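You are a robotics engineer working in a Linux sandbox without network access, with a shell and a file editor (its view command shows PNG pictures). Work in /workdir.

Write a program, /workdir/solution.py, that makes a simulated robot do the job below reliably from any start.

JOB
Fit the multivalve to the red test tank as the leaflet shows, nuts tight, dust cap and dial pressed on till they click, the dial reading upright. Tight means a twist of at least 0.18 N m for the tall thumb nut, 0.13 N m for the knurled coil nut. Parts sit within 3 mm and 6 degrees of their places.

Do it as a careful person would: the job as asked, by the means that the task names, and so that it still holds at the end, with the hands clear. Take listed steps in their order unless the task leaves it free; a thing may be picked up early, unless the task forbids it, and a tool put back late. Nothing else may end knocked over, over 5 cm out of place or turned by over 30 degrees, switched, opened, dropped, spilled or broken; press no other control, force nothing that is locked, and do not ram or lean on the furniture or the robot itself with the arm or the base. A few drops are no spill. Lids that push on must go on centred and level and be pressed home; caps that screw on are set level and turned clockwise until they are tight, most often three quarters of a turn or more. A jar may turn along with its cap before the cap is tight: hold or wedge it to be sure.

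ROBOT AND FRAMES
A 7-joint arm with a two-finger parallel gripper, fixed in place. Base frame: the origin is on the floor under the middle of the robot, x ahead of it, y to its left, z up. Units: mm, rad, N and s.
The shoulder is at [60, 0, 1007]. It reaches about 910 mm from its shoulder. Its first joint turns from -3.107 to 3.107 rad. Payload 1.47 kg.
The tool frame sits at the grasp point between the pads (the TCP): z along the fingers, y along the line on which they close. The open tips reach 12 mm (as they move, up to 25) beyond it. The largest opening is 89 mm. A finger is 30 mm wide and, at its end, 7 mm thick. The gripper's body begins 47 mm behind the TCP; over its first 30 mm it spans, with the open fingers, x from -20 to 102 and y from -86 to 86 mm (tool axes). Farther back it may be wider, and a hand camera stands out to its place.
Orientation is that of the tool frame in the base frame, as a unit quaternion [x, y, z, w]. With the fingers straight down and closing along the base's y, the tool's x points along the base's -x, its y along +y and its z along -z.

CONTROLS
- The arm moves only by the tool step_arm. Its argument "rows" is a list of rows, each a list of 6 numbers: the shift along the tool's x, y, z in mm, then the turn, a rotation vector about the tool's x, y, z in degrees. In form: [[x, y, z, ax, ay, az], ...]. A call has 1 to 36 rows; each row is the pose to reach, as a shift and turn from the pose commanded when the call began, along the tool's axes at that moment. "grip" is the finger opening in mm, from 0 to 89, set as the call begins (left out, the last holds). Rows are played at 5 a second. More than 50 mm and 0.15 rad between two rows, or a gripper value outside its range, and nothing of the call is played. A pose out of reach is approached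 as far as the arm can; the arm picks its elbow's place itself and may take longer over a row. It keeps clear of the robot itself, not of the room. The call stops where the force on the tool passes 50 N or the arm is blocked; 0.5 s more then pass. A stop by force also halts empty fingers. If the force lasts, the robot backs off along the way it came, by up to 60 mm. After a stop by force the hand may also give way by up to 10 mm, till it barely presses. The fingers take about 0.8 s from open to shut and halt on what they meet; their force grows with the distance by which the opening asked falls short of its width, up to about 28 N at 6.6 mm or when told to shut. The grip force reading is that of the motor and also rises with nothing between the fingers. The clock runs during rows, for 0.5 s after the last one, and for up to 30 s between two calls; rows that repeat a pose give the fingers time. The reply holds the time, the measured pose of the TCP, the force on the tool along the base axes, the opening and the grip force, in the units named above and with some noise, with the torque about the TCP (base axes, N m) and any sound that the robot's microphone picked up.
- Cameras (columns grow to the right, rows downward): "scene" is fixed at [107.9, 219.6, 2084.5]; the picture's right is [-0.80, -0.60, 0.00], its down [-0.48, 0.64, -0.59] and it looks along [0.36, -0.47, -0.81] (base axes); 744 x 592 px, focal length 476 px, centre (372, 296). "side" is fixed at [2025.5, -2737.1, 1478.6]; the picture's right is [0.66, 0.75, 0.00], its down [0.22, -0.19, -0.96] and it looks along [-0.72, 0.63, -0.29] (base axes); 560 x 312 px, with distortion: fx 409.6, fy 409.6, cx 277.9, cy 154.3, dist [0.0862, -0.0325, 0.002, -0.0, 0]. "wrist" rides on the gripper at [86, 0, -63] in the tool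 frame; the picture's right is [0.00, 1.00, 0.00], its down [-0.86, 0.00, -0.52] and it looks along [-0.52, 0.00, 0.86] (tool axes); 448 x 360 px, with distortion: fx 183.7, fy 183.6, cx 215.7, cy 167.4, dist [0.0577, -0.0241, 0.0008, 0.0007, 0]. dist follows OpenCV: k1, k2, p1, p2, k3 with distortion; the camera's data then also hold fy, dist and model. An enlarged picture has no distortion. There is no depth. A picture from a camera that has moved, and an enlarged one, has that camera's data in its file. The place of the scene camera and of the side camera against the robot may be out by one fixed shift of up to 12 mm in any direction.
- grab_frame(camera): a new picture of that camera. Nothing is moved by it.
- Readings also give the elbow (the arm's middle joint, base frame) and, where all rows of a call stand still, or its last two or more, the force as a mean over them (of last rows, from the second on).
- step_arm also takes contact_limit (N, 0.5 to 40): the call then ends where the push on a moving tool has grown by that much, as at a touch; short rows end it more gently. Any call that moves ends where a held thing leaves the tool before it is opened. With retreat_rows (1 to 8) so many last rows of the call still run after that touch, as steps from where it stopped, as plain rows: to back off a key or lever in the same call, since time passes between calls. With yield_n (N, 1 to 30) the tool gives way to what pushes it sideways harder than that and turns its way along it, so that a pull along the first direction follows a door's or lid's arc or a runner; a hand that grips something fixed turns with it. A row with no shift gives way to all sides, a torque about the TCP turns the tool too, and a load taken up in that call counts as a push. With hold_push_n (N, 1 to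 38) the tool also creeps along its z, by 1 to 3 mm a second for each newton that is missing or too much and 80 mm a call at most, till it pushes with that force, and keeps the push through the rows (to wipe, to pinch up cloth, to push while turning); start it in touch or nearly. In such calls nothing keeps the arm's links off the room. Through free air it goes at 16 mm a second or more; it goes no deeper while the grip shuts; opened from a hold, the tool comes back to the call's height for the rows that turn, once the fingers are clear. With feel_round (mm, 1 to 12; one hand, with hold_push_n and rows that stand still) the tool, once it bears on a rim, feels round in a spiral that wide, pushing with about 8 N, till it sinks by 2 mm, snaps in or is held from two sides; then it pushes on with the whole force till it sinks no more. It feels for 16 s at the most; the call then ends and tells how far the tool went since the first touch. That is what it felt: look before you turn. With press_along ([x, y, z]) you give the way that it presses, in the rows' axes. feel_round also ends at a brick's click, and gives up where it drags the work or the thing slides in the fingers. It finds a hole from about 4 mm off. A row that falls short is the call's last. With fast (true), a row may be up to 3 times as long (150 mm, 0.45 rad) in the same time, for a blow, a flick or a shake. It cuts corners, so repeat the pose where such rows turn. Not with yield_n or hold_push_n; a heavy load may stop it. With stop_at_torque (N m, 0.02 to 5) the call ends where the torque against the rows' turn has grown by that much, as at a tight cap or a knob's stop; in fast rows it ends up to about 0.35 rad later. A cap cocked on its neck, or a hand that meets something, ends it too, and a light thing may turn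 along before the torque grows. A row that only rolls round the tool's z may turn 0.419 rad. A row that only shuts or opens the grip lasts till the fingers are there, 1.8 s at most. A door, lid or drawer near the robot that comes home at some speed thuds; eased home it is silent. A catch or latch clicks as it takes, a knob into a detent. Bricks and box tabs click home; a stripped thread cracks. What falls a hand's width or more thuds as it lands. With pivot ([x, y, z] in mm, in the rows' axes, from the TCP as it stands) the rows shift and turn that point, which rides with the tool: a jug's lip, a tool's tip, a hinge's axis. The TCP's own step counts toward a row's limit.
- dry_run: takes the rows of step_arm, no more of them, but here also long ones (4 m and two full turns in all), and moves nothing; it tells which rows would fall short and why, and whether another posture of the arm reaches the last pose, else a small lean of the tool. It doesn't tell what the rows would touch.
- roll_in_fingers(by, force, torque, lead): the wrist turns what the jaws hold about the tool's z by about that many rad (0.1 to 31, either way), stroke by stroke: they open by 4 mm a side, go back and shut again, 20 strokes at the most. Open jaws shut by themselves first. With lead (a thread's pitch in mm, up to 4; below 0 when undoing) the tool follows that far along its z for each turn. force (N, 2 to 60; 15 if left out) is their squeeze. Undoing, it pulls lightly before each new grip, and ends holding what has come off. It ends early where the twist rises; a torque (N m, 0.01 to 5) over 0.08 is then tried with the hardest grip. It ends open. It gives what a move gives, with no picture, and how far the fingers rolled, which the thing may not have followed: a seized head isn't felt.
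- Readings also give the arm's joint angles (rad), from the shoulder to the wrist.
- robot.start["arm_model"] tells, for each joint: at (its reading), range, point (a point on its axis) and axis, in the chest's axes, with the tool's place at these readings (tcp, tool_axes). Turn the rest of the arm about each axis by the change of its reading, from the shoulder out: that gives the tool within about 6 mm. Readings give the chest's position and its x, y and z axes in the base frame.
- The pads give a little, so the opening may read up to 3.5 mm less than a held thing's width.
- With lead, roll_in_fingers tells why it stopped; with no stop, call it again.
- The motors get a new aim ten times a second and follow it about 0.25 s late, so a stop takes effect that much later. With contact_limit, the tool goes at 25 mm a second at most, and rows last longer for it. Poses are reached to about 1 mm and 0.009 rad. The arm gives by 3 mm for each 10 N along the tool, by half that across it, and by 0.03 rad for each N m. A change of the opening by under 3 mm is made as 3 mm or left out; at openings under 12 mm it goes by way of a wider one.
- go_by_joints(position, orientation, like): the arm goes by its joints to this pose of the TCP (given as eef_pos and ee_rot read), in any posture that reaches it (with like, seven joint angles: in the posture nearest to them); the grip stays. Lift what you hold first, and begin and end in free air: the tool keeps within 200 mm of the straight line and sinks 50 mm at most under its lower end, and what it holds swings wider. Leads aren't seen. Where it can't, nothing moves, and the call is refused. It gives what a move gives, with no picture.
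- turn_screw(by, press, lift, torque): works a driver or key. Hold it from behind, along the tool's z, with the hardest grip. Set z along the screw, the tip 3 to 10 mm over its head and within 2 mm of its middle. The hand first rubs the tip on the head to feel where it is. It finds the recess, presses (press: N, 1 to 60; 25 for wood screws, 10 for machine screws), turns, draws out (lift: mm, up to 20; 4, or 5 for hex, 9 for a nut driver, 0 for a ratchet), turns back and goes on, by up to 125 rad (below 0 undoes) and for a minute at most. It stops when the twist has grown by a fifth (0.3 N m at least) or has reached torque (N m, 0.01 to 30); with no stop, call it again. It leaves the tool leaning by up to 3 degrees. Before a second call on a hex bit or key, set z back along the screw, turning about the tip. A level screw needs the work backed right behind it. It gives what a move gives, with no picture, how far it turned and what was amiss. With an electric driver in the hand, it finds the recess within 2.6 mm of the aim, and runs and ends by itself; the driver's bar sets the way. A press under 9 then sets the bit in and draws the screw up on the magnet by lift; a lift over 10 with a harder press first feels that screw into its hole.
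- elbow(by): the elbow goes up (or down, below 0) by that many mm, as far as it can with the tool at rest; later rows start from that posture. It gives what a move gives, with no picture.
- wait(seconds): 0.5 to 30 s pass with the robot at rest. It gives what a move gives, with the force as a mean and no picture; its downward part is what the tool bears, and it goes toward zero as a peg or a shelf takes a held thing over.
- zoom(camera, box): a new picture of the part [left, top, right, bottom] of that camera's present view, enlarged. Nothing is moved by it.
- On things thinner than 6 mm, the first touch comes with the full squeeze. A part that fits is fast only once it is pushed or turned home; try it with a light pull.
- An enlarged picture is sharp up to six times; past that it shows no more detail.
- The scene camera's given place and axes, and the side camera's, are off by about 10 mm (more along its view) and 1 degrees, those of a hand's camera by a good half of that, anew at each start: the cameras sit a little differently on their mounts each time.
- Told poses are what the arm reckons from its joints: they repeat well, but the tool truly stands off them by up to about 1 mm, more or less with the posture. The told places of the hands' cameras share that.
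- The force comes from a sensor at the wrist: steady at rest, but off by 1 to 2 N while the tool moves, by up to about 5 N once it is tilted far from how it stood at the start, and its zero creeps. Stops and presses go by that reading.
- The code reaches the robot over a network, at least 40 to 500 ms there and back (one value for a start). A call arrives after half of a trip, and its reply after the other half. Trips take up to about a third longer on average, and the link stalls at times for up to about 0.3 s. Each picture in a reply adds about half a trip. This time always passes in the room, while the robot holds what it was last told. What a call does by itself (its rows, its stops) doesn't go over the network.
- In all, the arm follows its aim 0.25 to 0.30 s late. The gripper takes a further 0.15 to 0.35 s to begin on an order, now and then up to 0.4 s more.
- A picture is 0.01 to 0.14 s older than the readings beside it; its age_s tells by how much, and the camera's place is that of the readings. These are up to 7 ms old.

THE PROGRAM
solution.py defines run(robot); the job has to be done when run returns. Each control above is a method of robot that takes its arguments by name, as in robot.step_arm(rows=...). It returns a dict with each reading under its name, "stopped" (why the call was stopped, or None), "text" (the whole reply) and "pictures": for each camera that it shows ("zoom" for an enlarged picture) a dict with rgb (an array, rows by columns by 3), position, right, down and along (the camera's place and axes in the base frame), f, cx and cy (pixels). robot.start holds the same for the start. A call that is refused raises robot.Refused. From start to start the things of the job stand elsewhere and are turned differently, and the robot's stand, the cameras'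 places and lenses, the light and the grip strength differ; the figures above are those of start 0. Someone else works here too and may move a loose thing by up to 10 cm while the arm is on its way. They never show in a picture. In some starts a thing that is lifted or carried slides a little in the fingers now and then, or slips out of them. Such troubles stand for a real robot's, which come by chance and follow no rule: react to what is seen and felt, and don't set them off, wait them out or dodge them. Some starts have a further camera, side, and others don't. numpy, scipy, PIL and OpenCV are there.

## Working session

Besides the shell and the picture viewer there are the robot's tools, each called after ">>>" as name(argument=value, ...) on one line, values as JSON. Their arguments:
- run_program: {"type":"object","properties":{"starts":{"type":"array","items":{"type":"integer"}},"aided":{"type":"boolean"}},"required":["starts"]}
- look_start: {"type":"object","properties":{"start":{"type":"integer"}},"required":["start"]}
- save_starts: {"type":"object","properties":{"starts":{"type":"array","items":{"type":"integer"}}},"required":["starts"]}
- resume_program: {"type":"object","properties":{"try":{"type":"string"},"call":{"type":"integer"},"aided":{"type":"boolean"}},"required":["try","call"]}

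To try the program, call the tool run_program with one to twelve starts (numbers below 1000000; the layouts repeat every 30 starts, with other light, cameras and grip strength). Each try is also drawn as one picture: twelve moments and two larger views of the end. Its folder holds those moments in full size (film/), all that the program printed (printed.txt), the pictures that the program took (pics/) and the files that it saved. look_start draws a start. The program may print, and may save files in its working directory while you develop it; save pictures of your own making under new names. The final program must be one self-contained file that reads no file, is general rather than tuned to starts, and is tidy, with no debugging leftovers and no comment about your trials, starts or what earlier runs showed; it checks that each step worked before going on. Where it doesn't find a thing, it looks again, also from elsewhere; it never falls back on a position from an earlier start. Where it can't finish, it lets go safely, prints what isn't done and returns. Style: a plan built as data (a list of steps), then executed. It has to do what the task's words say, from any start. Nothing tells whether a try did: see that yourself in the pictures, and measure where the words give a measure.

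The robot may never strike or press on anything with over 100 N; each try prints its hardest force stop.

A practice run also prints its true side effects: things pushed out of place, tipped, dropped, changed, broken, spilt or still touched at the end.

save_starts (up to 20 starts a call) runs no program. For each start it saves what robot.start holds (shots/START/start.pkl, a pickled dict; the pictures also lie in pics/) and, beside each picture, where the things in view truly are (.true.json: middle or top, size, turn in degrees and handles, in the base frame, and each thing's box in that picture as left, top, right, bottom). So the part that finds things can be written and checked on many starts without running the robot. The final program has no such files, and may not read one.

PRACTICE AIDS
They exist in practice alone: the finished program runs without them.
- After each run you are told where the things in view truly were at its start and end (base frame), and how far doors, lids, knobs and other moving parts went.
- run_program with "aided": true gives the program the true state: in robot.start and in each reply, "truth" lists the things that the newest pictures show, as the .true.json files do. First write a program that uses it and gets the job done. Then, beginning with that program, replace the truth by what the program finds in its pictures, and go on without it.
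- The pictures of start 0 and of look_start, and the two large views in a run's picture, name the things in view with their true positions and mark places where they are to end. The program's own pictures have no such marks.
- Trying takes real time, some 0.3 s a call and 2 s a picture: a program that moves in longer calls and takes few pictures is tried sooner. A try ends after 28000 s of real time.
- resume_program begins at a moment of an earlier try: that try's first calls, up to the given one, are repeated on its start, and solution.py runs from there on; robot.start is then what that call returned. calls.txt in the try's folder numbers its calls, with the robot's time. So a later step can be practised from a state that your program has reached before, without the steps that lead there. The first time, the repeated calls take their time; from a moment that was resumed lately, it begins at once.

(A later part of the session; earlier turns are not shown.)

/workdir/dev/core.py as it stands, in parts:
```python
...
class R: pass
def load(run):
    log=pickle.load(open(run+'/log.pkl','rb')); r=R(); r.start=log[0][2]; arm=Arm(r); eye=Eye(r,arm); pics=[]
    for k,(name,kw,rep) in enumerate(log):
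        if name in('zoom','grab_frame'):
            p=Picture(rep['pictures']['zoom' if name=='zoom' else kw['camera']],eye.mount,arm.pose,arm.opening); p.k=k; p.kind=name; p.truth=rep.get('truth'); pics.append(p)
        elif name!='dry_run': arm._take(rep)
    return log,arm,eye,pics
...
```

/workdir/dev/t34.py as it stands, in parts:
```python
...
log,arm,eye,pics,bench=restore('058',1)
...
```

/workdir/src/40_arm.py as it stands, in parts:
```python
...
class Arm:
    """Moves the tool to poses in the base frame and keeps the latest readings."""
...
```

```bash
cd /workdir && cat src/60_bench.py && cat src/40_arm.py
```

```text
# ---------------------------------------------------------------- the bench and the ways over it

WORK_AREA = ((-274, -224), (326, 330))


@dataclass(eq=False)
class Thing:
    """Something that the hand has to keep clear of. Loose parts also have a kind."""
    shape: tuple
    pose: np.ndarray
    kind: object = None

    @property
    def middle(self):
        return middle_of(self.shape, self.pose)


class Bench:
    """What is known to stand on the bench."""

    def __init__(self, arm, tank):
        self.arm, self.tank = arm, tank
        self.level = place(tank)[2] - TANK_HEIGHT
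        self.things = [Thing(TANK, tank), Thing(NEXT_PLACE, tank)]

    def add(self, shape, pose, kind=None):
        self.things.append(Thing(shape, pose, kind))
        return self.things[-1]

    def parts(self, kinds=SMALL_KINDS):
        return [thing for thing in self.things if thing.kind in kinds]

    def solids(self, *without):
        return [(thing.shape, thing.pose) for thing in self.things if thing not in without]

    def margin(self, points):
        """How far inside the work area the points are."""
        flat = apply(inverse(self.tank), points)[..., :2]
        return np.minimum(flat - WORK_AREA[0], WORK_AREA[1] - flat).min(-1)

    def hazard(self, points):
        """How badly a part would fare in a fall.

        It is worse from high up and near the bench's edge, and worst over the tank, which throws it outwards.
        """
        def near_edge(places):
            return np.exp(-np.maximum(self.margin(places), 0) / 60)

        outward = (points - place(self.tank)) * (1, 1, 0)
        thrown = (length(outward) < TANK_RADIUS + 15) * (3 + 12 * near_edge(place(self.tank) + 210 * unit(outward)))
        return 0.3 + np.maximum(points[..., 2] - self.level, 0) / 60 * (1 + 3 * near_edge(points)) + thrown

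    def distance(self, points, solids, cap):
        """How far each point is from the solids; distances beyond the cap are not worked out."""
        result = np.full(len(points), float(cap))
        columns = np.ascontiguousarray(points.T, np.float32)
        least, most = columns.min(1, initial=np.inf), columns.max(1, initial=-np.inf)
        for shape, pose in solids:
            hull = apply(pose, hull_of(shape))
            low, high = hull.min(0) - cap, hull.max(0) + cap
            if (most > low).all() and (least < high).all():
                near = np.flatnonzero(((columns > low[:, None]) & (columns < high[:, None])).all(0))
                result[near] = np.minimum(result[near], distance_to(shape, pose, points[near]))
        return result

    def clearance(self, tools, opening, solids, load=None, width=None):
        """For each tool pose, the least room between the solids and the hand with its load.

        The bench's top counts apart, as the second value: fingertips may come close to it.
        """
        if len(tools) > 500:
            return np.hstack([self.clearance(half, opening, solids, load, width) for half in np.array_split(tools, 2)])
        body = hand_points(round(opening), round(width or opening))
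        if load is not None:
            body = np.vstack([body, np.c_[load, np.zeros((len(load), 2))]])
        small, large = body[body[:, 3] < 20], body[body[:, 3] >= 20]
        posture = self.arm.posture(tools)
        limb = posture.wrist[:, None] - posture.forearm[:, None] * np.array([[0.0], [70.0], [140.0]])
        groups = ((apply(tools, small[:, :3]), small[:, 3], small[:, 4], 20),
                  (np.concatenate([apply(tools, large[:, :3]), limb], 1), np.r_[large[:, 3], 55, 55, 55], 0, 75))
        room, height = [], []
        for points, needs, wishes, cap in groups:
            spare = self.distance(points.reshape(-1, 3), solids, cap).reshape(points.shape[:2]) - needs
            # Where only the wished room is lacking, the result stays just under zero.
            room.append(np.maximum(spare - wishes, np.minimum(spare, (spare - wishes) / 8)).min(1))
            height.append((points[..., 2] - needs - wishes).min(1) - self.level)
        return np.min(room, 0), np.min(height, 0)

    def courses(self, first, last, loaded):
        """Ways between two points, the least hazardous first.

        Each has six corners: it goes up, across to a point between, to another height, on across and down.
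        """
        lifts = np.array([0, 18, 32, 50, 70, 95, 120, 150, 190, 240])
        levels = np.unique(np.r_[first[2] + lifts, last[2] + lifts])
        levels = levels[levels >= max(first[2], last[2])]
        options = [(levels, levels, 0 * levels + 1, 0 * levels)]
        if loaded:
            options.append(choices(first[2] + lifts, last[2] + lifts, (0.35, 0.55, 0.75), (0, -60, 60, -120, 120)))
        before, after, share, aside = np.concatenate(options, 1)
        vias = first + np.outer(share, last - first) + np.outer(aside, unit(np.cross(last - first, Z)))
        corners = np.stack(np.broadcast_arrays(first, first, vias, vias, last, last), 1)
        corners[:, 1:5, 2] = np.c_[before, before, after, after]
        legs = np.diff(corners, axis=1)
        points = corners[:, :-1, None] + legs[:, :, None] * np.linspace(0.05, 0.95, 10)[:, None]
        return corners[np.argsort((self.hazard(points).mean(2) * length(legs)).sum(1) + 10 * (share < 1))]

    def route(self, start, end, opening, solids, load=None):
        """Poses on a free way from start to end, or None."""
        arm = self.arm
        pivot = np.array([0, 0, tip_reach(opening)]) if load is None else load.mean(0)
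        ends = np.array([start, end])
        room, height = self.clearance(ends, opening, solids, load)
        posture = arm.posture(ends)
        stretch = np.clip(posture.stretch, EASY_STRETCH, FULL_STRETCH)
        crook = 0.1 if posture.crook.min() > 0.2 else -1.0

        @lru_cache(maxsize=None)
        def leg(index, a, b):
            if index != 1 and np.allclose(a, b):
                return []
            side = {0: 0, 4: 1}.get(index)
            stride = 20 if side is None else 12
            poses = arm.line(put_at(ends[int(index > 1)], a), put_at(ends[int(index > 0)], b), stride)
            poses = arm.leaning(poses, pivot, stretch.max() if side is None else stretch[side])
            near, low = self.clearance(poses, opening, solids, load)
            if side is None:
                free = near.min() > 11 and low.min() > 14
            else:
                free = near.min() > min(room[side] - 1, 5) and low.min() > min(height[side] - 1, 5)
            return list(poses) if free and arm.posture(poses).crook.min() > crook else None

        for corners in self.courses(place(start), place(end), load is not None):
            legs = [(index, tuple(corners[index]), tuple(corners[index + 1])) for index in range(5)]
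            if all(leg(*legs[index]) is not None for index in (0, 4, 3, 1, 2)):
                return [pose for ends_of_leg in legs for pose in leg(*ends_of_leg)][:-1] + [end]
        return None

    def travel(self, end, load=None):
        """Takes the hand to a pose; tells whether there was a way."""
        arm = self.arm
        if load is None and arm.awry and (way := self.route(arm.aim, arm.home(), arm.opening, self.solids())):
            arm.follow(way)
            if place(arm.pose)[2] > place(way[-1])[2] - 60:
                arm.straighten()
        way = self.route(arm.aim, end, arm.opening, self.solids(), load)
        if not way or not arm.reaches(way):
            return False
        arm.go(way)
        return True


# ---------------------------------------------------------------- the arm

EASY_STRETCH = 628.0
FULL_STRETCH = 641.0


class Setback(Exception):
    """A step did not go as planned and has to be tried anew."""


class Dropped(Setback):
    """The held part has left the fingers."""


class Missing(Setback):
    """A part is nowhere to be seen."""


# The other errors come from a fit or a search that has nothing to work on.
MISHAPS = (Setback, ValueError, IndexError, cv2.error)


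@dataclass
class Posture:
    """How the arm stands, elbow up, for a tool pose or a stack of them (approximate)."""
    wrist: np.ndarray
    forearm: np.ndarray
    stretch: np.ndarray
    twist: np.ndarray
    bend: np.ndarray
    roll: np.ndarray

    @property
    def crook(self):
        """The wrist's bend in the arm's own plane; near zero the wrist would flip over."""
        return np.minimum(self.bend, self.bend * np.cos(self.twist))

    @property
    def strain(self):
        """A cost that grows towards the joints' limits and is infinite beyond them."""
        twist = self.twist * np.minimum(np.abs(self.bend) / 0.5, 1)
        possible = ((self.stretch < FULL_STRETCH) & (self.stretch > 190) & (self.roll < 2.75)
                    & (self.crook > -0.25) & (self.bend < 2.3) & (twist < 1.35))
        cost = ((np.maximum(self.stretch - 620, 0) / 14) ** 2 + (np.maximum(260 - self.stretch, 0) / 50) ** 2
                + (self.roll / 2.3) ** 4 + twist ** 2 + (np.maximum(0.5 - self.crook, 0) / 0.2) ** 2)
        return np.where(possible, cost, np.inf)


class Arm:
    """Moves the tool to poses in the base frame and keeps the latest readings."""

    def __init__(self, robot):
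        self.robot = robot
        self.sounds = []
        self.aim_known = True
        self._take(robot.start)
        self.aim = self.pose
        model = robot.start["arm_model"]
        joints = np.array(model["point"])
        self.shoulder = np.array(robot.start["chest position"]) + joints[0]
        self.upper_arm = length(joints[3] - joints[1])
        self.forearm = length(joints[5] - joints[3])
        hand_axis = np.array(model["axis"][6])
        hand = np.array(model["tcp"]) - joints[5]
        self.hand_length = hand @ hand_axis
        self.hand_offset = length(hand - hand_axis * self.hand_length)

    def _take(self, reply):
        self.reply = reply
        self.pose = shift(reply["eef_pos"])
        self.pose[:3, :3] = Rotation.from_quat(reply["ee_rot"]).as_matrix()
        self.opening = reply["opening"]
        self.force = np.array(reply.get("mean force", reply["contact_force"]), float)
        self.torque = np.array(reply["ft_torque"], float)
        self.sounds += [line for line in reply["text"].splitlines() if line.startswith("heard")]

    def heard(self, *sounds):
        return any(sound in line for line in self.sounds for sound in sounds)

    def call(self, control, **arguments):
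        """Runs a control that steers by itself; the aim is then where the tool stands."""
        self._take(getattr(self.robot, control)(**arguments))
        self.aim, self.aim_known = self.pose, False
        return self.reply["stopped"] or ""

    def rows(self, poses):
        """The poses as rows; a turn that grows beyond half a turn goes on the same way round."""
        steps = gap(self.aim, np.array(poses))
        for last, step in zip(steps[:-1, 3:], steps[1:, 3:]):
            other = step - 2 * np.pi * unit(step)
            if length(other - last) < length(step - last):
                step[:] = other
        return np.round(np.c_[steps[:, :3], steps[:, 3:] / DEG], 3).tolist()

    def step(self, poses, loaded=False, **options):
        """One step_arm call through the poses; returns why it stopped, if it did."""
        self._take(self.robot.step_arm(rows=self.rows(poses), **options))
        stop, miss = self.reply["stopped"] or "", gap(poses[-1], self.pose)
        if stop or "measured one" in self.reply["text"] or (length(miss[:3]) > 8 and not loaded):
            self.aim = self.pose
        elif loaded:
            self.aim = poses[-1]
        else:
            free = length(gap(self.aim, poses[-1])[:3]) > 8
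            self.aim = nudged(poses[-1], miss if free and not self.aim_known else 0.2 * miss)
            self.aim_known |= free
        if "left the tool" in stop:
            raise Dropped("the part slipped out of the fingers")
        return stop

    def grip(self, opening):
        self.step([self.aim] * 2, grip=float(np.clip(opening, 0, 89)))

    def follow(self, poses, stride=45.0, **options):
        """Plays poses in as many rows and calls as they need; returns why it stopped, if it did."""
        rows, last = [], self.aim
        for pose in poses:
            step = gap(last, pose)
            count = int(max(length(step[:3]) / stride, length(step[3:]) / 0.14)) + 1
            rows += [nudged(last, step * (k + 1) / count) for k in range(count)]
            last = pose
        while rows:
            too_far = length(gap(self.aim, np.array(rows[:35]))[:, 3:]) > 2.8
            count = too_far.argmax() + 1 if too_far.any() else len(too_far)
            part, rows = rows[:count], rows[count:]
            stop = self.step(part if rows else part + part[-1:], **options)
            if stop or length(place(self.pose) - place(part[-1])) > 8:
                return stop or "it fell short"
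        return ""

    def go(self, poses, **options):
        stop = self.follow(poses, **options)
        if stop:
            raise Setback(f"the arm did not get through: {stop}")

    def trim(self, pose):
        """Takes up what the tool falls short of a pose."""
        for _ in range(3):
            miss = gap(self.pose, pose)
            if length(miss[:3]) < 0.4 and length(miss[3:]) < 0.4 * DEG:
                return
            self.step([nudged(self.aim, miss)] * 2)

    def lower(self, end, limit, slow=6.0):
        """Moves straight to a pose, gently over the last mm; tells whether a touch ended it."""
        way = place(self.aim) - place(end)
        backs = np.linspace(min(slow, length(way)), 0, int(slow / 1.5) + 1)
        return bool(self.follow(shift(np.outer(backs, unit(way))) @ end, 5.0, contact_limit=limit))

    def push(self, force, zero):
        """Bears straight down with a force, and gives way to what pushes the tool aside."""
        load = self.force - zero
        outward = unit((place(self.pose) - self.shoulder) * (1, 1, 0))
        step = (load - force * Z) * (0.15, 0.15, 0.33) - 0.1 * (force - load[2]) * outward
        self.step([shift(step) @ self.aim] * 3, loaded=True)

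    def reaches(self, poses):
        """Asks the robot whether it could go through the poses from where it stands."""
        picks = np.unique(np.linspace(0, len(poses) - 1, 30).round().astype(int))
        try:
            return "every row is in reach" in self.robot.dry_run(rows=self.rows([poses[k] for k in picks]))["text"]
        except self.robot.Refused:
            return True

    def bearing(self, point):
        return heading(point - self.shoulder)

    def polar(self, pose):
        """A pose as bearing, radius and height from the shoulder, then the tool's lean (2) and yaw."""
        bearing = self.bearing(place(pose))
        local = turn(Z, -bearing) @ shift(-self.shoulder) @ pose
        lean = turn_between(-Z, axis(local))
        return np.r_[bearing, local[0, 3], local[2, 3], lean[:2], yaw_of(turn(-lean) @ local)]

    def from_polar(self, values):
        bearing, radius, height, lean_x, lean_y, yaw = np.transpose(values)
        return (shift(self.shoulder) @ turn(Z, bearing) @ shift(radius, 0, height)
                @ turn(np.stack([lean_x, lean_y, 0 * yaw], -1)) @ pointing_down(yaw))

    def line(self, start, end, stride=45.0):
        """Poses from start to end that swing round the shoulder and keep the wrist off its stop."""
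        first, last, step = self.polar(start), self.polar(end), gap(start, end)
        if start is self.aim:
            first[5] += 2 * np.pi * np.round((-self.reply["joint angles"][6] - first[5]) / (2 * np.pi))
        if length(step[3:]) < 0.1:
            last[5] = first[5] + wrap(last[5] - first[5])
        change = last - first
        count = int(max(1.1 * length(step[:3]) / stride, (length(change[3:5]) + abs(change[5] + change[0])) / 0.13)) + 1
        return self.from_polar(first + np.outer(np.arange(1, count + 1) / count, change))

    @property
    def awry(self):
        """Whether the elbow has wandered aside or the wrist has flipped over."""
        joints = self.reply["joint angles"]
        return abs(joints[2]) > 0.75 or joints[5] < 0 or abs(joints[6]) > 2.9

    def home(self):
        """A pose high over the bench, on the arm's present bearing."""
        return self.from_polar((self.bearing(place(self.pose)), 480.0, 100.0, 0.0, -20 * DEG, 0.0))

    def straighten(self):
        """Goes home by the joints into the plain posture, elbow up. The hand has to be high already."""
        home = self.home()
        self.call("go_by_joints", position=place(home).tolist(),
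                  orientation=Rotation.from_matrix(home[:3, :3]).as_quat().tolist(),
                  like=[float(self.bearing(place(home))), -0.25, 0.0, 2.0, 0.0, 1.0, 0.0])

    def leaning(self, poses, pivot, limit=EASY_STRETCH):
        """The poses, each leant outwards about a point of the tool as far as the reach needs."""
        pivots = (place(poses) + dot(poses[:, :3, :3], np.asarray(pivot)[..., None, :]))[:, None]
        sideways = unit(np.cross(pivots - self.shoulder, Z))
        options = swung(poses[:, None], sideways * np.arange(0, 50, 0.5)[:, None] * DEG, pivots)
        fits = self.posture(options).stretch <= np.reshape(limit, (-1, 1)) + 0.01
        return options[np.arange(len(poses)), fits.argmax(1)]

    def posture(self, pose):
        z = axis(pose)
        level = unit((place(pose) - self.shoulder) * (1, 1, 0))
        outward = dot(turn(turn_between(-Z, z))[..., :3, :3], level[..., None, :])
        for _ in range(5):
            wrist = place(pose) - z * self.hand_length - outward * self.hand_offset
            stretch = length(wrist - self.shoulder)
            line = unit(wrist - self.shoulder)
            side = unit(np.cross(Z, line))
            cosine = (stretch ** 2 + self.forearm ** 2 - self.upper_arm ** 2) / (2 * stretch * self.forearm)
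            droop = np.arccos(np.clip(cosine, -1, 1))[..., None] + 0.22
            forearm = line * np.cos(droop) + np.cross(side, line) * np.sin(droop)
            across = unit(forearm - z * dot(forearm, z)[..., None])
            outward = unit(outward + across * np.sign(dot(across, outward) + 1e-9)[..., None])
        return Posture(wrist, forearm, stretch, twist=between(np.cross(outward, z), side),
                       bend=np.arctan2(dot(forearm, outward), dot(forearm, z)),
                       roll=between(outward, pose[..., :3, 0]))
```

```bash
cd /workdir && cat dev/t34.py dev/loop.py dev/core.py dev/verify.py; ls runs/058_start334 runs/056_start334 runs/056_start331
```

```text
import sys,time; sys.path.insert(0,'/workdir/dev')
from core import *
log,arm,eye,pics,bench=restore('058',1)
m=pickle.load(open(glob.glob('/workdir/runs/058*')[0]+'/meta.pkl','rb'))
f=m['fallen'][2]; P=[pics[k] for k in f['calls']]; solids=[(globals()[n],p) for n,p in f['solids']]
print([o for o in P[0].truth if o['name']=='multivalve'])
o=[o for o in P[0].truth if o['name']=='multivalve'][0]
t=time.time(); fit=fit_fallen(P,BODY,np.array(o['centre'],float),solids); print(fit.quality,fit.count,between(axis(fit.pose),Z)/DEG,place(fit.pose),time.time()-t)
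yaws,pitches,rolls=choices(circle(36),(0,-20,20),(105,120,135,225,240,255))
poses=shift(np.array(o['centre'],float))@turn(Z,yaws)@turn(Y,pitches*DEG)@turn(X,rolls*DEG)
tries=search(P,VALVE,poses,grid(3,12,12,12),3,solids,keep=6)
fits=[refine(P,VALVE,p,(4,4,4,.2,.2,.2),solids,(6,3,1.5,1,.7)) for _,p in tries]
for g in fits: print('%.2f'%g.quality,g.count,Rotation.from_matrix(g.pose[:3,:3]).as_euler('ZYX',degrees=True).round(),place(g.pose).round())
g=max(fits,key=lambda g:g.evidence); pickle.dump(g.pose,open('/tmp/v334.pkl','wb'))
sheet([overlay(p,[(VALVE,x.pose)],solids) for x in (fit,g) for p in P],'/tmp/a.png',3)
RESUME=('057_start334',1,2)
_attempt2=Fitter.attempt
def attempt(self,step):
    self.arm.aim=self.arm.pose
    for p in self.bench.parts([BODY]): self.bench.things.remove(p); self.scout.forget(place(self.arm.pose))
    return _attempt2(self,step)
Fitter.attempt=attempt
_moves=Planner.moves
_n=[0]
def moves(self,part,goal,*a):
    pickle.dump(dict(part=part.pose,goal=goal.pose,stroke=goal.stroke,aim=self.arm.aim,things=[(next(k for k,v in globals().items() if v is t.shape),t.pose,t.kind and t.kind.name) for t in self.bench.things]),open('plan%d.pkl'%len(_T['robot'].log),'wb'))
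    _n[0]+=1
    if _n[0]>LIMIT: raise SystemError('stop')
    return _moves(self,part,goal,*a)
Planner.moves=moves
LIMIT=1
import glob,os
_src=''.join(open(f).read() for f in sorted(glob.glob('/workdir/src/*.py')))
exec(compile(_src,'core_src','exec'))
import pickle
from PIL import Image, ImageDraw
def tool_of(d):
    T=np.eye(4); T[:3,3]=d['tool'][0]; T[:3,:3]=d['tool'][1]; return T
def overlay(pic,items,others=(),zoom=1,spacing=1.5):
    im=cv2.resize(pic.rgb,None,fx=zoom,fy=zoom,interpolation=cv2.INTER_CUBIC).copy()
    for shape,pose in items:
        _,px,_=visible_edges(pic,shape,pose,others,spacing)
        for u,v in px: cv2.circle(im,(int(round((u+.5)*zoom-.5)),int(round((v+.5)*zoom-.5))),0 if zoom<2 else 1,(255,0,255),-1)
    return im
def sheet(ims,out,cols=4):
    h=max(i.shape[0] for i in ims); w=max(i.shape[1] for i in ims)
    W=np.zeros((h*((len(ims)+cols-1)//cols),w*cols,3),np.uint8)
    for k,i in enumerate(ims): W[(k//cols)*h:(k//cols)*h+i.shape[0],(k%cols)*w:(k%cols)*w+i.shape[1]]=i
    Image.fromarray(W).save(out)
np.set_printoptions(precision=2,suppress=True,linewidth=160)
class R: pass
def load(run):
    log=pickle.load(open(run+'/log.pkl','rb')); r=R(); r.start=log[0][2]; arm=Arm(r); eye=Eye(r,arm); pics=[]
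    for k,(name,kw,rep) in enumerate(log):
        if name in('zoom','grab_frame'):
            p=Picture(rep['pictures']['zoom' if name=='zoom' else kw['camera']],eye.mount,arm.pose,arm.opening); p.k=k; p.kind=name; p.truth=rep.get('truth'); pics.append(p)
        elif name!='dry_run': arm._take(rep)
    return log,arm,eye,pics
import json
def things_of(i): return json.load(open(f'/workdir/shots/{i}/pics/000_scene.true.json'))['things']
def true_tank(i):
    t=[o for o in things_of(i) if o['name']=='multivalve'][0]
    return shift(t['centre'][0],t['centre'][1],810)@turn(Z*t['yaw']*DEG)@shift(-213.5,-40,0)
NAME2SHAPE={'valve coil':COIL,'tall thumb nut':THUMB_NUT,'dust cap':DUST_CAP,'level dial':DIAL,'knurled coil nut':COIL_NUT}
def datasets():
    for run in sorted(glob.glob('/workdir/runs/02[67]_*')):
        m=pickle.load(open(run+'/meta.pkl','rb'))
        if len(m['looks'])<10: continue
        log,arm,eye,pics=load(run); eye.mount[:]=m['mount']
        yield run.split('start')[1],m,arm,eye,{p.k:p for p in pics}
def true_pose(o,level):
    if o['tilt']>45: return shift(*o['centre'][:2],level+12.6)@turn(Z,o['yaw']*DEG+np.pi)@turn(Y,np.pi/2)@shift(0,0,-17.5)
    return shift(*o['centre'][:2],level)@turn(Z,o['yaw']*DEG)@shift(0,-2*(o['name']=='valve coil'),0)
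NAME2KIND={'valve coil':MAGNET,'tall thumb nut':NUT,'dust cap':CAP,'level dial':GAUGE,'knurled coil nut':KNOB,'seal ring':SEAL,'multivalve':BODY}
def bench_of(m,arm):
    tank=m['tank']; bench=Bench(arm,tank)
    bench.add(VALVE, tank @ shift(210, 40, 0)); bench.add(VALVE_STAND, tank @ shift(210, 40, -70)); bench.add(RING_STAND, tank @ shift(145, -120, -70)); bench.add(LEAFLET,m['leaflet'])
    return bench
def restore(name,index=0):
    run=sorted(glob.glob('/workdir/runs/'+name+'*'))[0]
    log,arm,eye,pics=load(run); st=pickle.load(open(run+'/state%d.pkl'%index,'rb')); eye.mount[:]=st['mount']
    bench=Bench(arm,st['tank']); kinds={k.name:k for k in SMALL_KINDS+(BODY,HOLDER)}
    bench.things=[Thing(globals()[n],p,kinds.get(k)) for n,p,k in st['things']]; arm.aim=st['aim']
    return log,arm,eye,{p.k:p for p in pics},bench
def light(name,index=0):
    run=sorted(glob.glob('/workdir/runs/'+name+'*'))[0]
    st=pickle.load(open(run+'/state%d.pkl'%index,'rb')); r=R(); r.start=st['first']; arm=Arm(r); eye=Eye(r,arm); eye.mount[:]=st['mount']
    bench=Bench(arm,st['tank']); kinds={k.name:k for k in SMALL_KINDS+(BODY,HOLDER)}
    bench.things=[Thing(globals()[n],p,kinds.get(k)) for n,p,k in st['things']]; arm.aim=st['aim']
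    return arm,eye,bench,st
import sys,re,numpy as np
# reads "start N" / "truly, at the start" / "truly, at the end" lines from stdin
SEAT={'valve coil':[(20.8,19.2,841)],'tall thumb nut':[(-62.7,0,838),(70.3,0,838)],'dust cap':[(17.8,-23.2,840)],'level dial':[(-17.5,0,844)],'knurled coil nut':[(20.8,17.2,862)],'multivalve':[(3.8,0,810)],'seal ring':[(0,0,812)]}
def parse(l): return [(n.strip(),np.array(eval(p)),float(t)) for n,p,t in re.findall(r'([a-z ]+) middle (\[[^]]*\]), turned (-?[\d.]+)',l)]
for l in sys.stdin:
    n,a,b=l.split('|'); v=[x for x in parse(a) if x[0]=='multivalve'][0]; y=np.radians(v[2]); Rm=np.array([[np.cos(y),-np.sin(y)],[np.sin(y),np.cos(y)]])
    tank=v[1][:2]-Rm@(213.5,40); out=[]; names=[]
    for name,p,t in parse(b):
        if name not in SEAT: continue
        q=np.r_[Rm.T@(p[:2]-tank),p[2]]; d=min(np.linalg.norm(q-s) for s in SEAT[name]); names.append(name)
        out.append((d,abs((t-v[2]+180)%360-180) if name in('multivalve','valve coil','level dial') else 0))
    out=np.array(out); print(n,'parts',len(out),'worst place %.1f mm, worst turn %.0f deg'%tuple(out.max(0)))
runs/056_start331:
calls.txt
film
film.png
pics
printed.txt
solution.py

runs/056_start334:
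calls.txt
film
film.png
pics
printed.txt
solution.py

runs/058_start334:
calls.txt
film
film.png
log.pkl
meta.pkl
pics
plan305.pkl
plan313.pkl
printed.txt
solution.py
state1.pkl
trace.txt
```

```bash
cd /workdir && cat runs/056_start331/printed.txt | head -30; grep -n -i "left the tool\|heard" runs/056_start331/calls.txt | head; sed -n 1,5p runs/056_start331/calls.txt; wc -l runs/056_start331/calls.txt; ls runs/058_start334/pics | head -100; cat src/30_picture.py
```

```text
Done: seal ring round the collar.
Done: multivalve on the studs.
Setback: the part slipped out of the fingers.
Setback: the thumb nut is no longer where it was seen.
Setback: the thumb nut is no longer where it was seen.
Done: first thumb nut tight.
Setback: the thumb nut was not found.
Not done: second thumb nut tight, dust cap clicked on, dial clicked on upright, coil on its post, coil nut tight
1 3.6 s go_by_joints
2 5.5 s step_arm
3 5.7 s grab_frame
4 5.9 s zoom
5 8.3 s step_arm
782 runs/056_start331/calls.txt
096_wrist.json
096_wrist.png
097_zoom.json
097_zoom.png
098_zoom.json
098_zoom.png
102_wrist.json
102_wrist.png
103_zoom.json
103_zoom.png
106_zoom.json
106_zoom.png
109_zoom.json
109_zoom.png
113_zoom.json
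113_zoom.png
117_zoom.json
117_zoom.png
120_wrist.json
120_wrist.png
121_zoom.json
121_zoom.png
124_zoom.json
124_zoom.png
128_zoom.json
128_zoom.png
131_zoom.json
131_zoom.png
132_zoom.json
132_zoom.png
134_zoom.json
134_zoom.png
137_zoom.json
137_zoom.png
140_wrist.json
140_wrist.png
141_zoom.json
141_zoom.png
144_zoom.json
144_zoom.png
148_zoom.json
148_zoom.png
151_zoom.json
151_zoom.png
152_zoom.json
152_zoom.png
154_zoom.json
154_zoom.png
155_zoom.json
155_zoom.png
156_zoom.json
156_zoom.png
157_zoom.json
157_zoom.png
158_zoom.json
158_zoom.png
159_zoom.json
159_zoom.png
160_zoom.json
160_zoom.png
162_zoom.json
162_zoom.png
163_zoom.json
163_zoom.png
166_wrist.json
166_wrist.png
167_zoom.json
167_zoom.png
168_zoom.json
168_zoom.png
169_zoom.json
169_zoom.png
170_zoom.json
170_zoom.png
171_zoom.json
171_zoom.png
172_zoom.json
172_zoom.png
173_zoom.json
173_zoom.png
177_wrist.json
177_wrist.png
178_zoom.json
178_zoom.png
181_zoom.json
181_zoom.png
184_zoom.json
184_zoom.png
187_zoom.json
187_zoom.png
188_zoom.json
188_zoom.png
190_zoom.json
190_zoom.png
191_zoom.json
191_zoom.png
192_zoom.json
192_zoom.png
193_zoom.json
193_zoom.png
# ---------------------------------------------------------------- pictures and edge fitting

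class Picture:
    """One camera picture. mount is the camera's error of place, shared by all of its pictures."""

    def __init__(self, data, mount=None, tool=None, opening=None):
        self.rgb = np.asarray(data["rgb"])
        self.smooth = cv2.GaussianBlur(self.rgb.astype(np.float32), (0, 0), 0.8)
        self.focal = np.array([data["f"], data.get("fy", data["f"])], float)
        self.centre = np.array([data["cx"], data["cy"]], float)
        self.dist = np.array(data.get("dist", np.zeros(5)), float)
        self.told = shift(data["position"])
        axes = np.c_[data["right"], data["down"], data["along"]]
        self.told[:3, :3] = Rotation.from_matrix(axes).as_matrix()
        self.mount = np.zeros(6) if mount is None else mount
        self.tool, self.opening = tool, opening
        self.slopes = {}

    @property
    def pose(self):
        return nudged(self.told, self.mount)

    @property
    def eye(self):
        return place(self.pose)

    def project(self, points, pose=None):
        """Pixel places of points; those far outside the view land far outside the picture."""
        local = apply(inverse(self.pose if pose is None else pose), points)
        flat = local[..., :2] / np.maximum(local[..., 2:], 1e-3)
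        if self.dist.any():
            k1, k2, p1, p2, _ = self.dist
            x, y = flat[..., 0], flat[..., 1]
            r2 = np.minimum(x * x + y * y, 3.0)
            gain = 1 + k1 * r2 + k2 * r2 * r2
            bent = np.stack([x * gain + 2 * p1 * x * y + p2 * (r2 + 2 * x * x),
                             y * gain + p1 * (r2 + 2 * y * y) + 2 * p2 * x * y], -1)
            flat = np.where(r2[..., None] < 3.0, bent, flat * 10)
        return np.clip(flat * self.focal + self.centre - 0.5, -3e4, 3e4)

    def rays(self, pixels):
        flat = (np.asarray(pixels, float).reshape(-1, 2) + 0.5 - self.centre) / self.focal
        if self.dist.any():
            flat = cv2.undistortPoints(flat[:, None], np.eye(3), self.dist)[:, 0]
        return unit(np.c_[flat, np.ones(len(flat))] @ self.pose[:3, :3].T)

    def on_level(self, pixels, height):
        rays = self.rays(pixels)
        return self.eye + rays * (height - self.eye[2]) / np.minimum(rays[:, 2:], -1e-3)

    def scale_at(self, point):
        """Pixels for each mm at that point."""
        return self.focal[0] / max((point - self.eye) @ axis(self.pose), 20.0)

    def shows(self, pixels, border=2):
        height, width = self.rgb.shape[:2]
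        return ((pixels[..., 0] > border) & (pixels[..., 0] < width - 1 - border)
                & (pixels[..., 1] > border) & (pixels[..., 1] < height - 1 - border))

    def slope_field(self, blur):
        """Products of the colour slopes (uu, uv, vv) after a blur of that many pixels."""
        blur = round(max(blur, 0.7) * 2) / 2
        if blur not in self.slopes:
            image = cv2.GaussianBlur(np.sqrt(self.rgb.astype(np.float32) + 8) * 22, (0, 0), blur)
            du, dv = (cv2.Sobel(image, -1, *order) * (blur / 8) for order in ((1, 0), (0, 1)))
            self.slopes[blur] = np.dstack([(a * b).mean(2) for a, b in ((du, du), (du, dv), (dv, dv))])
        return self.slopes[blur]

    def hides(self, points, others=(), grow=0.4):
        """Which points lie behind the hand, taken larger by grow, or behind other things."""
        hidden = np.zeros(len(points), bool)
        eye = self.eye
        if self.tool is not None:
            hidden |= hidden_by(hand_in_view(round(self.opening, 1)), self.tool, eye, points, grow)
        for shape, pose in others:
            hidden |= hidden_by(shape, pose, eye, points, -0.3)
        return hidden


def sample(image, pixels):
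    """Values of an image at an array of pixel places."""
    flat = pixels.reshape(-1, 2).astype(np.float32)
    padded = np.resize(flat, (-(-len(flat) // 1024), 1024, 2))
    values = cv2.remap(image, padded, None, cv2.INTER_LINEAR, borderMode=cv2.BORDER_REPLICATE)
    return values.reshape(-1, *image.shape[2:])[:len(flat)].reshape(pixels.shape[:-1] + image.shape[2:])


def visible_edges(picture, shape, pose, others, spacing):
    """Edge points of a shape that the picture shows: own places, pixels and pixel normals."""
    eye = apply(inverse(pose), picture.eye)
    edges = np.vstack([piece for solid in shape for piece in solid.outline(eye, spacing)])
    edges = edges[~hidden_by(shape, np.eye(4), eye, edges[:, :3], -0.05)]
    points = apply(pose, edges[:, :3])
    pixels = picture.project(points)
    keep = picture.shows(pixels) & ~picture.hides(points, others)
    edges, pixels = edges[keep], pixels[keep]
    along = unit(picture.project(apply(pose, edges[:, :3] + 0.05 * edges[:, 3:])) - pixels)
    return edges[:, :3], pixels, along[:, ::-1] * (1, -1)


def nearest_edges(picture, pixels, normals, reach):
    """Offset along each normal to a strong edge within reach pixels, and the edge's strength."""
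    span = int(np.ceil(reach)) + 2
    steps = np.arange(-span, span + 1)
    line = pixels[:, None] + normals[:, None] * steps[None, :, None]
    along = (normals[:, ::-1] * (1, -1))[:, None]
    profile = np.mean([sample(picture.smooth, line + along * k) for k in (-3, -1.5, 0, 1.5, 3)], axis=0)
    profile = np.sqrt(profile + 8) * 22
    slope = np.linalg.norm(profile[:, 2:] - profile[:, :-2], axis=2) / 3.5
    middle, before, after = slope[:, 1:-1], slope[:, :-2], slope[:, 2:]
    peak = (middle >= before) & (middle > after)
    worth = peak * middle / (middle + 10) * np.exp(-(steps[2:-2] / (reach + 0.5)) ** 2)
    index = np.arange(len(pixels)), worth.argmax(1)
    bend = np.minimum(before[index] + after[index] - 2 * middle[index], -1e-6)
    offset = steps[2:-2][index[1]] + np.clip(0.5 * (before[index] - after[index]) / bend, -1, 1)
    return offset, middle[index] * peak[index]


def grid(step, *reaches):
    """Shifts on a regular grid, up to the given reach along each axis."""
    return np.array(choices(*[np.arange(-(reach // step), reach // step + 1) * step for reach in reaches])).T


def edge_scores(pictures, shape, pose, shifts, step, others=()):
    """How well the shape's edges meet those of the pictures, for each shift of the pose."""
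    total, count = np.zeros(len(shifts)), 0
    spacing = float(np.clip(np.ptp(hull_of(shape), axis=0).max() / 14, 1.8, 16.0))
    for picture in pictures:
        points, _, normals = visible_edges(picture, shape, pose, others, spacing)
        if len(points):
            pixels = picture.project(apply(pose, points) + shifts[:, None])
            field = sample(picture.slope_field(0.6 * step * picture.scale_at(place(pose))), pixels)
            u, v = normals.T
            across = np.maximum(field[..., 0] * u * u + 2 * field[..., 1] * u * v + field[..., 2] * v * v, 0)
            along = np.sqrt(np.maximum(field[..., 0] + field[..., 2] - across, 0))
            across = np.sqrt(across)
            total += (np.maximum(across - along, 0) / (across + 5) * picture.shows(pixels)).sum(1)
            count += len(points)
    return total / (count + 10)


def search(pictures, shape, poses, shifts, step, others=(), keep=1):
    """The best of the poses, each at its best shift, as (score, pose) pairs."""
    found = []
    for pose in poses:
        scores = edge_scores(pictures, shape, pose, shifts, step, others)
        found.append((float(scores.max()), shift(shifts[scores.argmax()]) @ pose))
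    return sorted(found, key=lambda pair: -pair[0])[:keep]


@dataclass
class Fit:
    """A fitted pose, the mean support of its edges (0 to 1) and the count of edge points in view."""
    pose: np.ndarray
    quality: float
    count: int

    @property
    def evidence(self):
        return (self.quality - 0.27) * self.count


def refine(pictures, shape, prior, slack, others=(), reaches=(3, 2, 1.2, 0.8, 0.6), axes=None):
    """Fits a shape's edges to pictures.

    slack holds the expected error of the prior pose along and about its own axes, or along and
    about those of the frame given as axes; a zero keeps that value fixed.
    """
    slack = np.asarray(slack, float)
    frame = prior if axes is None else axes
    inside = inverse(frame) @ prior
    change = np.zeros(6)
    spacing = float(np.clip(np.ptp(hull_of(shape), axis=0).max() / 40, 1.0, 2.0))

    def moved(values):
        return nudged(frame, values) @ inside

    def errors(values):
        return np.concatenate([match.errors(moved(values)) for match in matches])

    for reach in reaches:
        matches = [match_edges(picture, shape, moved(change), others, spacing, reach) for picture in pictures]
        weights = np.concatenate([match.weights for match in matches])
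        if len(weights) < 12:
            return Fit(moved(change), 0.0, len(weights))
        change = robust_step(errors, change, np.flatnonzero(slack), slack, weights, reach)
    matches = [match_edges(picture, shape, moved(change), others, spacing, 0.6) for picture in pictures]
    support = np.concatenate([match.support for match in matches])
    return Fit(moved(change), float(support.mean()) if len(support) else 0.0, len(support))


def locate(picture, shape, pose, shifts, slack, others=(), starts=5, axes=None):
    """Fits a shape near a pose, starting anew from each of the most promising shifts."""
    scores = edge_scores([picture], shape, pose, shifts, 0.75, others)
    fits = []
    while len(fits) < starts and scores.max() > 0:
        best = shift(shifts[scores.argmax()])
        scores[length(shifts - place(best)) < 1.4] = 0
        fits.append(refine([picture], shape, best @ pose, slack, others, (1.0, 0.7, 0.6),
                           None if axes is None else best @ axes))
    return max(fits, key=lambda fit: fit.evidence, default=Fit(pose, 0.0, 0))


@dataclass
class Match:
    """Edge points of a shape, paired with the edges found beside them in a picture."""
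    picture: Picture
    points: np.ndarray
    found: np.ndarray
    normals: np.ndarray
    weights: np.ndarray
    support: np.ndarray
    scale: float

    def errors(self, pose, camera=None):
        pixels = self.picture.project(apply(pose, self.points), camera)
        return ((pixels - self.found) * self.normals).sum(1) / self.scale


def match_edges(picture, shape, pose, others, spacing, reach):
    points, pixels, normals = visible_edges(picture, shape, pose, others, spacing)
    if not len(points):
        return Match(picture, points, pixels, normals, np.zeros(0), np.zeros(0), 1.0)
    scale = picture.scale_at(apply(pose, points.mean(0)))
    offset, strength = nearest_edges(picture, pixels, normals, max(reach * scale, 1.5))
    weights = strength ** 2 / (strength ** 2 + 2.3 ** 2)
    support = weights * np.exp(-0.5 * (offset / max(0.4 * scale, 0.8)) ** 2)
    return Match(picture, points, pixels + normals * offset[:, None], normals, weights, support, scale)


def robust_step(errors, values, free, slack, weights, reach):
    """Reweighted least squares on errors (mm), with a pull of each value towards zero."""
    residual = errors(values)
    nudges = np.minimum(slack[free], 1.0) * 1e-3
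    slopes = np.array([(errors(values + np.eye(len(values))[i] * step) - residual) / step
                       for i, step in zip(free, nudges)]).T
    step = np.zeros(len(free))
    for width in reach * np.array([1.0, 0.6, 0.4, 0.3, 0.3]):
        left = residual + slopes @ step
        trust = weights / (1 + (left / width) ** 2) ** 2 / max(0.8, reach) ** 2
        normal = slopes.T @ (slopes * trust[:, None]) + np.diag(slack[free] ** -2.0)
        step = -np.linalg.solve(normal, slopes.T @ (trust * residual) + values[free] / slack[free] ** 2)
    values = values.copy()
    values[free] += step
    return values
```

View /workdir/runs/056_start334/film.png

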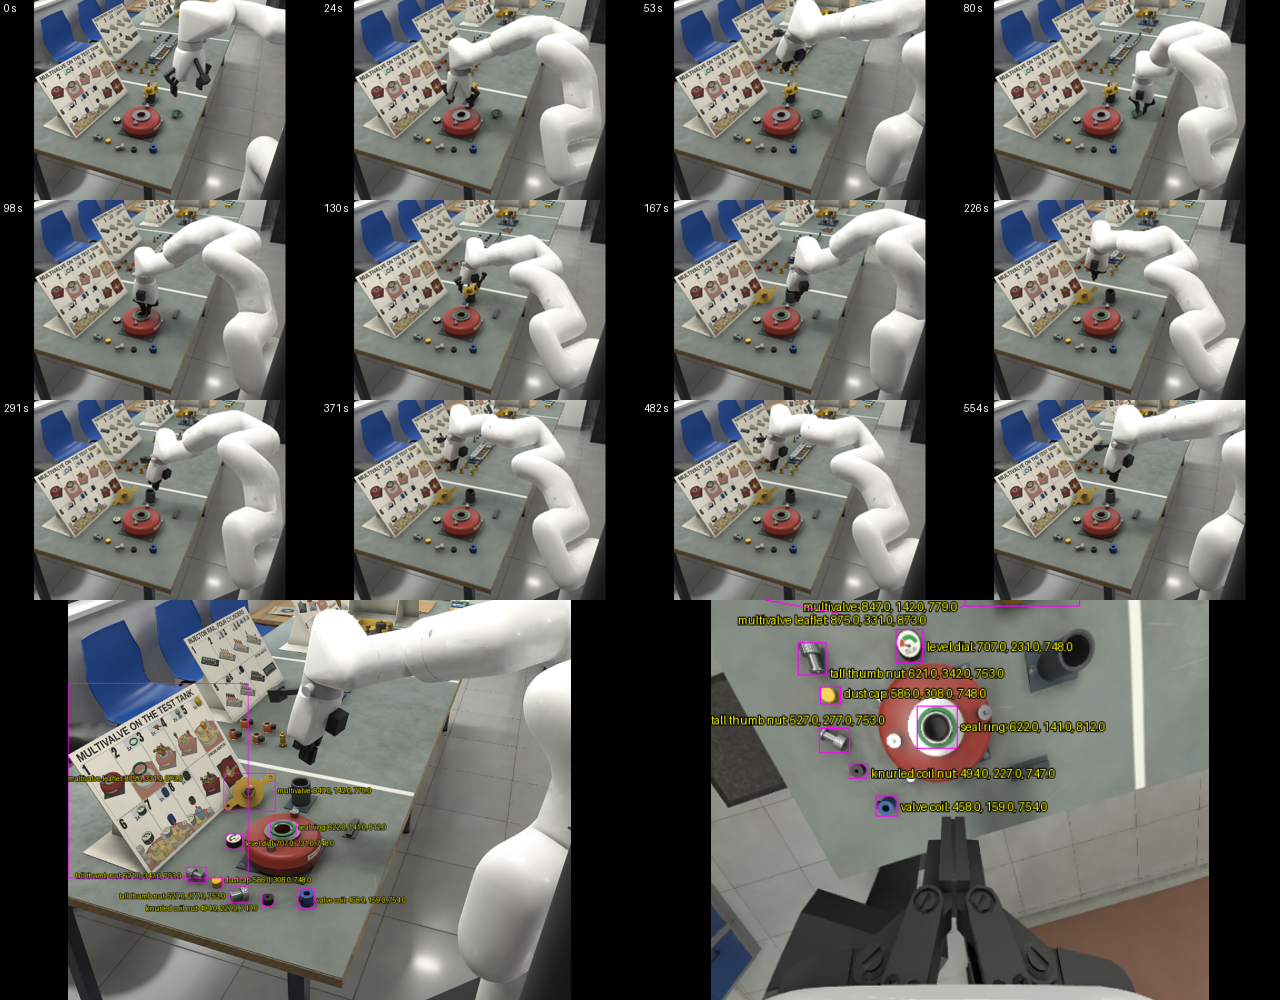

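```bash
cd /workdir && python3 - <<'E'
import re
s=open('dev/core.py').read()
s=s.replace("log=pickle.load(open(run+'/log.pkl','rb')); r=R(); r.start=log[0][2]; arm=Arm(r)",
"log=pickle.load(open(run+'/log.pkl','rb')); r=R(); r.start=log[0][2]\n    if 'wrist' not in r.start.get('pictures',{}): r.start=pickle.load(open(sorted(glob.glob(run+'/state*.pkl'))[0],'rb'))['first']\n    arm=Arm(r)")
open('dev/core.py','w').write(s)
E
cat src/50_eye.py | head -70; cat dev/rec.py; time python3 dev/t34.py
```

```text
# ---------------------------------------------------------------- the wrist camera

class Eye:
    """Takes wrist pictures and knows where the camera truly sits on the hand."""

    def __init__(self, robot, arm):
        self.robot, self.arm = robot, arm
        self.mount = np.zeros(6)
        self.first = Picture(robot.start["pictures"]["wrist"], self.mount, arm.pose, arm.opening)
        self.on_hand = inverse(arm.pose) @ self.first.told

    def camera(self, tool):
        return nudged(tool @ self.on_hand, self.mount)

    def wide(self):
        data = self.robot.grab_frame(camera="wrist")["pictures"]["wrist"]
        return Picture(data, self.mount, self.arm.pose, self.arm.opening)

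    def close(self, point, radius):
        """An enlarged picture of a ball round the point."""
        camera = self.camera(self.arm.pose)
        size = np.array(self.first.rgb.shape[1::-1], float)
        middle = self.first.project(point, camera)
        ball = self.first.project(point + radius * np.vstack([camera[:3, :2].T, -camera[:3, :2].T]), camera)
        half = size * min((np.abs(ball - middle).max(0) / size).max(), 0.5)
        half = np.maximum(half, size / 12)
        middle = np.clip(middle, half, size - half)
        box = [int(round(value)) for value in (*(middle - half), *(middle + half))]
        data = self.robot.zoom(camera="wrist", box=box)["pictures"]["zoom"]
        return Picture(data, self.mount, self.arm.pose, self.arm.opening)

    def viewpoint(self, point, yaw, pitch, distance):
        """The tool pose that has the point in mid-picture, leaning as far as the reach needs.

        yaw counts from the arm's bearing; pitch turns the view towards straight down.
        """
        leans = np.arange(-45, 60, 3) * DEG
        tools = turn(Z, self.arm.bearing(point)) @ turn(Y, -leans) @ pointing_down(yaw) @ turn(Y, pitch)
        cameras = tools @ self.on_hand
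        tools = put_at(tools, point - axis(cameras) * distance - place(cameras))
        posture = self.arm.posture(tools)
        cost = np.abs(leans) + 0.05 * np.minimum(posture.strain, 100) + 2 * (posture.stretch > EASY_STRETCH)
        return tools[cost.argmin()]

    def calibrate(self, views, shape, pose):
        """Solves for the camera's mount and the pose of a shape.

        A view holds a picture, the shape's pose fitted to that alone, and the arm's error of place there.
        """
        slack = np.r_[6, 6, 6, 0.015, 0.015, 0.015, 20, 20, 20, 0, 0, 0.1, np.repeat([view[2] for view in views], 3)]
        values = np.r_[self.mount, np.zeros(len(slack) - 6)]
        matches = [match_edges(picture, shape, fit, (), 2.0, 0.8) for picture, fit, _ in views]

        def poses(guess):
            return shift(guess[12:].reshape(-1, 3)) @ nudged(pose, guess[6:12])

        def errors(guess):
            return np.concatenate([match.errors(seen, nudged(match.picture.told, guess[:6]))
                                   for match, seen in zip(matches, poses(guess))])

        for reach in (12, 6, 3, 1.5, 1.0, 0.8):
            if reach < 2:
                matches = [match_edges(match.picture, shape, seen, (), 2.0, reach)
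                           for match, seen in zip(matches, poses(values))]
            weights = np.concatenate([match.weights for match in matches]) * max(reach, 0.8) ** 2
            values = robust_step(errors, values, np.flatnonzero(slack), slack, weights, reach)
            self.mount[:] = values[:6]
        support = np.concatenate([match.support for match in matches])
        return Fit(nudged(pose, values[6:12]), float(support.mean()), len(support))

import pickle, time, traceback
np.set_printoptions(precision=2, suppress=True, linewidth=160)
KNOWN=['mean force','time','eef_pos','ee_rot','contact_force','ft_torque','opening','finger_force','joint angles','elbow',"joints allow a turn about the tool's z of",'chest position','chest axes','truth']
import builtins
_TF=open('trace.txt','w')
def print(*a,file=None):
    builtins.print(*a,file=_TF,flush=True)
    if a and str(a[0]).startswith(('Not','Nothing')): builtins.print(*a)
LIMITS=[1300,5000]
class Rec:
    """Records all calls of a run."""
    def __init__(s, robot):
        s._r = robot; s.t0 = time.time(); s.start = robot.start; s.Refused = robot.Refused; s.log = [('start', {}, robot.start)]
    def __getattr__(s, name):
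        def call(**kw):
            if len(s.log) > LIMITS[0] or time.time() - s.t0 > LIMITS[1]: raise SystemError('dev abort')
            r = getattr(s._r, name)(**kw)
            s.log.append((name, kw, r if name in ('zoom', 'grab_frame') else {k: v for k, v in r.items() if k != 'pictures'}))
            extra = [l for l in r['text'].split('\n') if l.split(':')[0] not in KNOWN and 'every row is in reach' not in l and 'changed by as much' not in l and 'stops so far' not in l]
            if extra and name not in ('zoom', 'grab_frame'): print('   !!', len(s.log) - 1, name, [e[:200] for e in extra])
            return r
        return call
    def dump(s): pickle.dump(s.log, open('log.pkl', 'wb'))
def say(arm, t=''):
    r = arm.reply; print(t, 't', r['time'], 'p', r['eef_pos'], 'F', arm.force, 'T', r['ft_torque'], 'w', r['opening'], r['finger_force'])
def truth_of(robot, name):
    for _, _, r in robot.log[::-1]:
        t = [o for o in r.get('truth') or [] if o['name'] == name]
        if t: return t
def rel(a, b):
    g = gap(a, b); return np.r_[g[:3], g[3:] / DEG]
[{'name': 'multivalve', 'centre': [847.0, 142.0, 779.0], 'size': [155.0, 80.0, 102.0], 'yaw': -83.0, 'tilt': 128, 'foot_top_z': [692.0, 866.0]}]
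0.38406111500224405 901 136.36757472916008 [851.04 144.51 773.24] 29.512985944747925
0.69 888 [ -83.  -21. -130.] [855. 144. 771.]
0.39 950 [ -81.  -20. -127.] [852. 144. 772.]
0.55 908 [ 97.  21. 131.] [855. 144. 771.]
0.69 889 [ -83.  -21. -130.] [855. 144. 771.]
0.38 846 [ -85.  -21. -134.] [856. 144. 770.]
0.29 1020 [100.  18. 127.] [853. 140. 775.]
real	0m46.068s
user	0m45.149s
sys	0m2.015s
```

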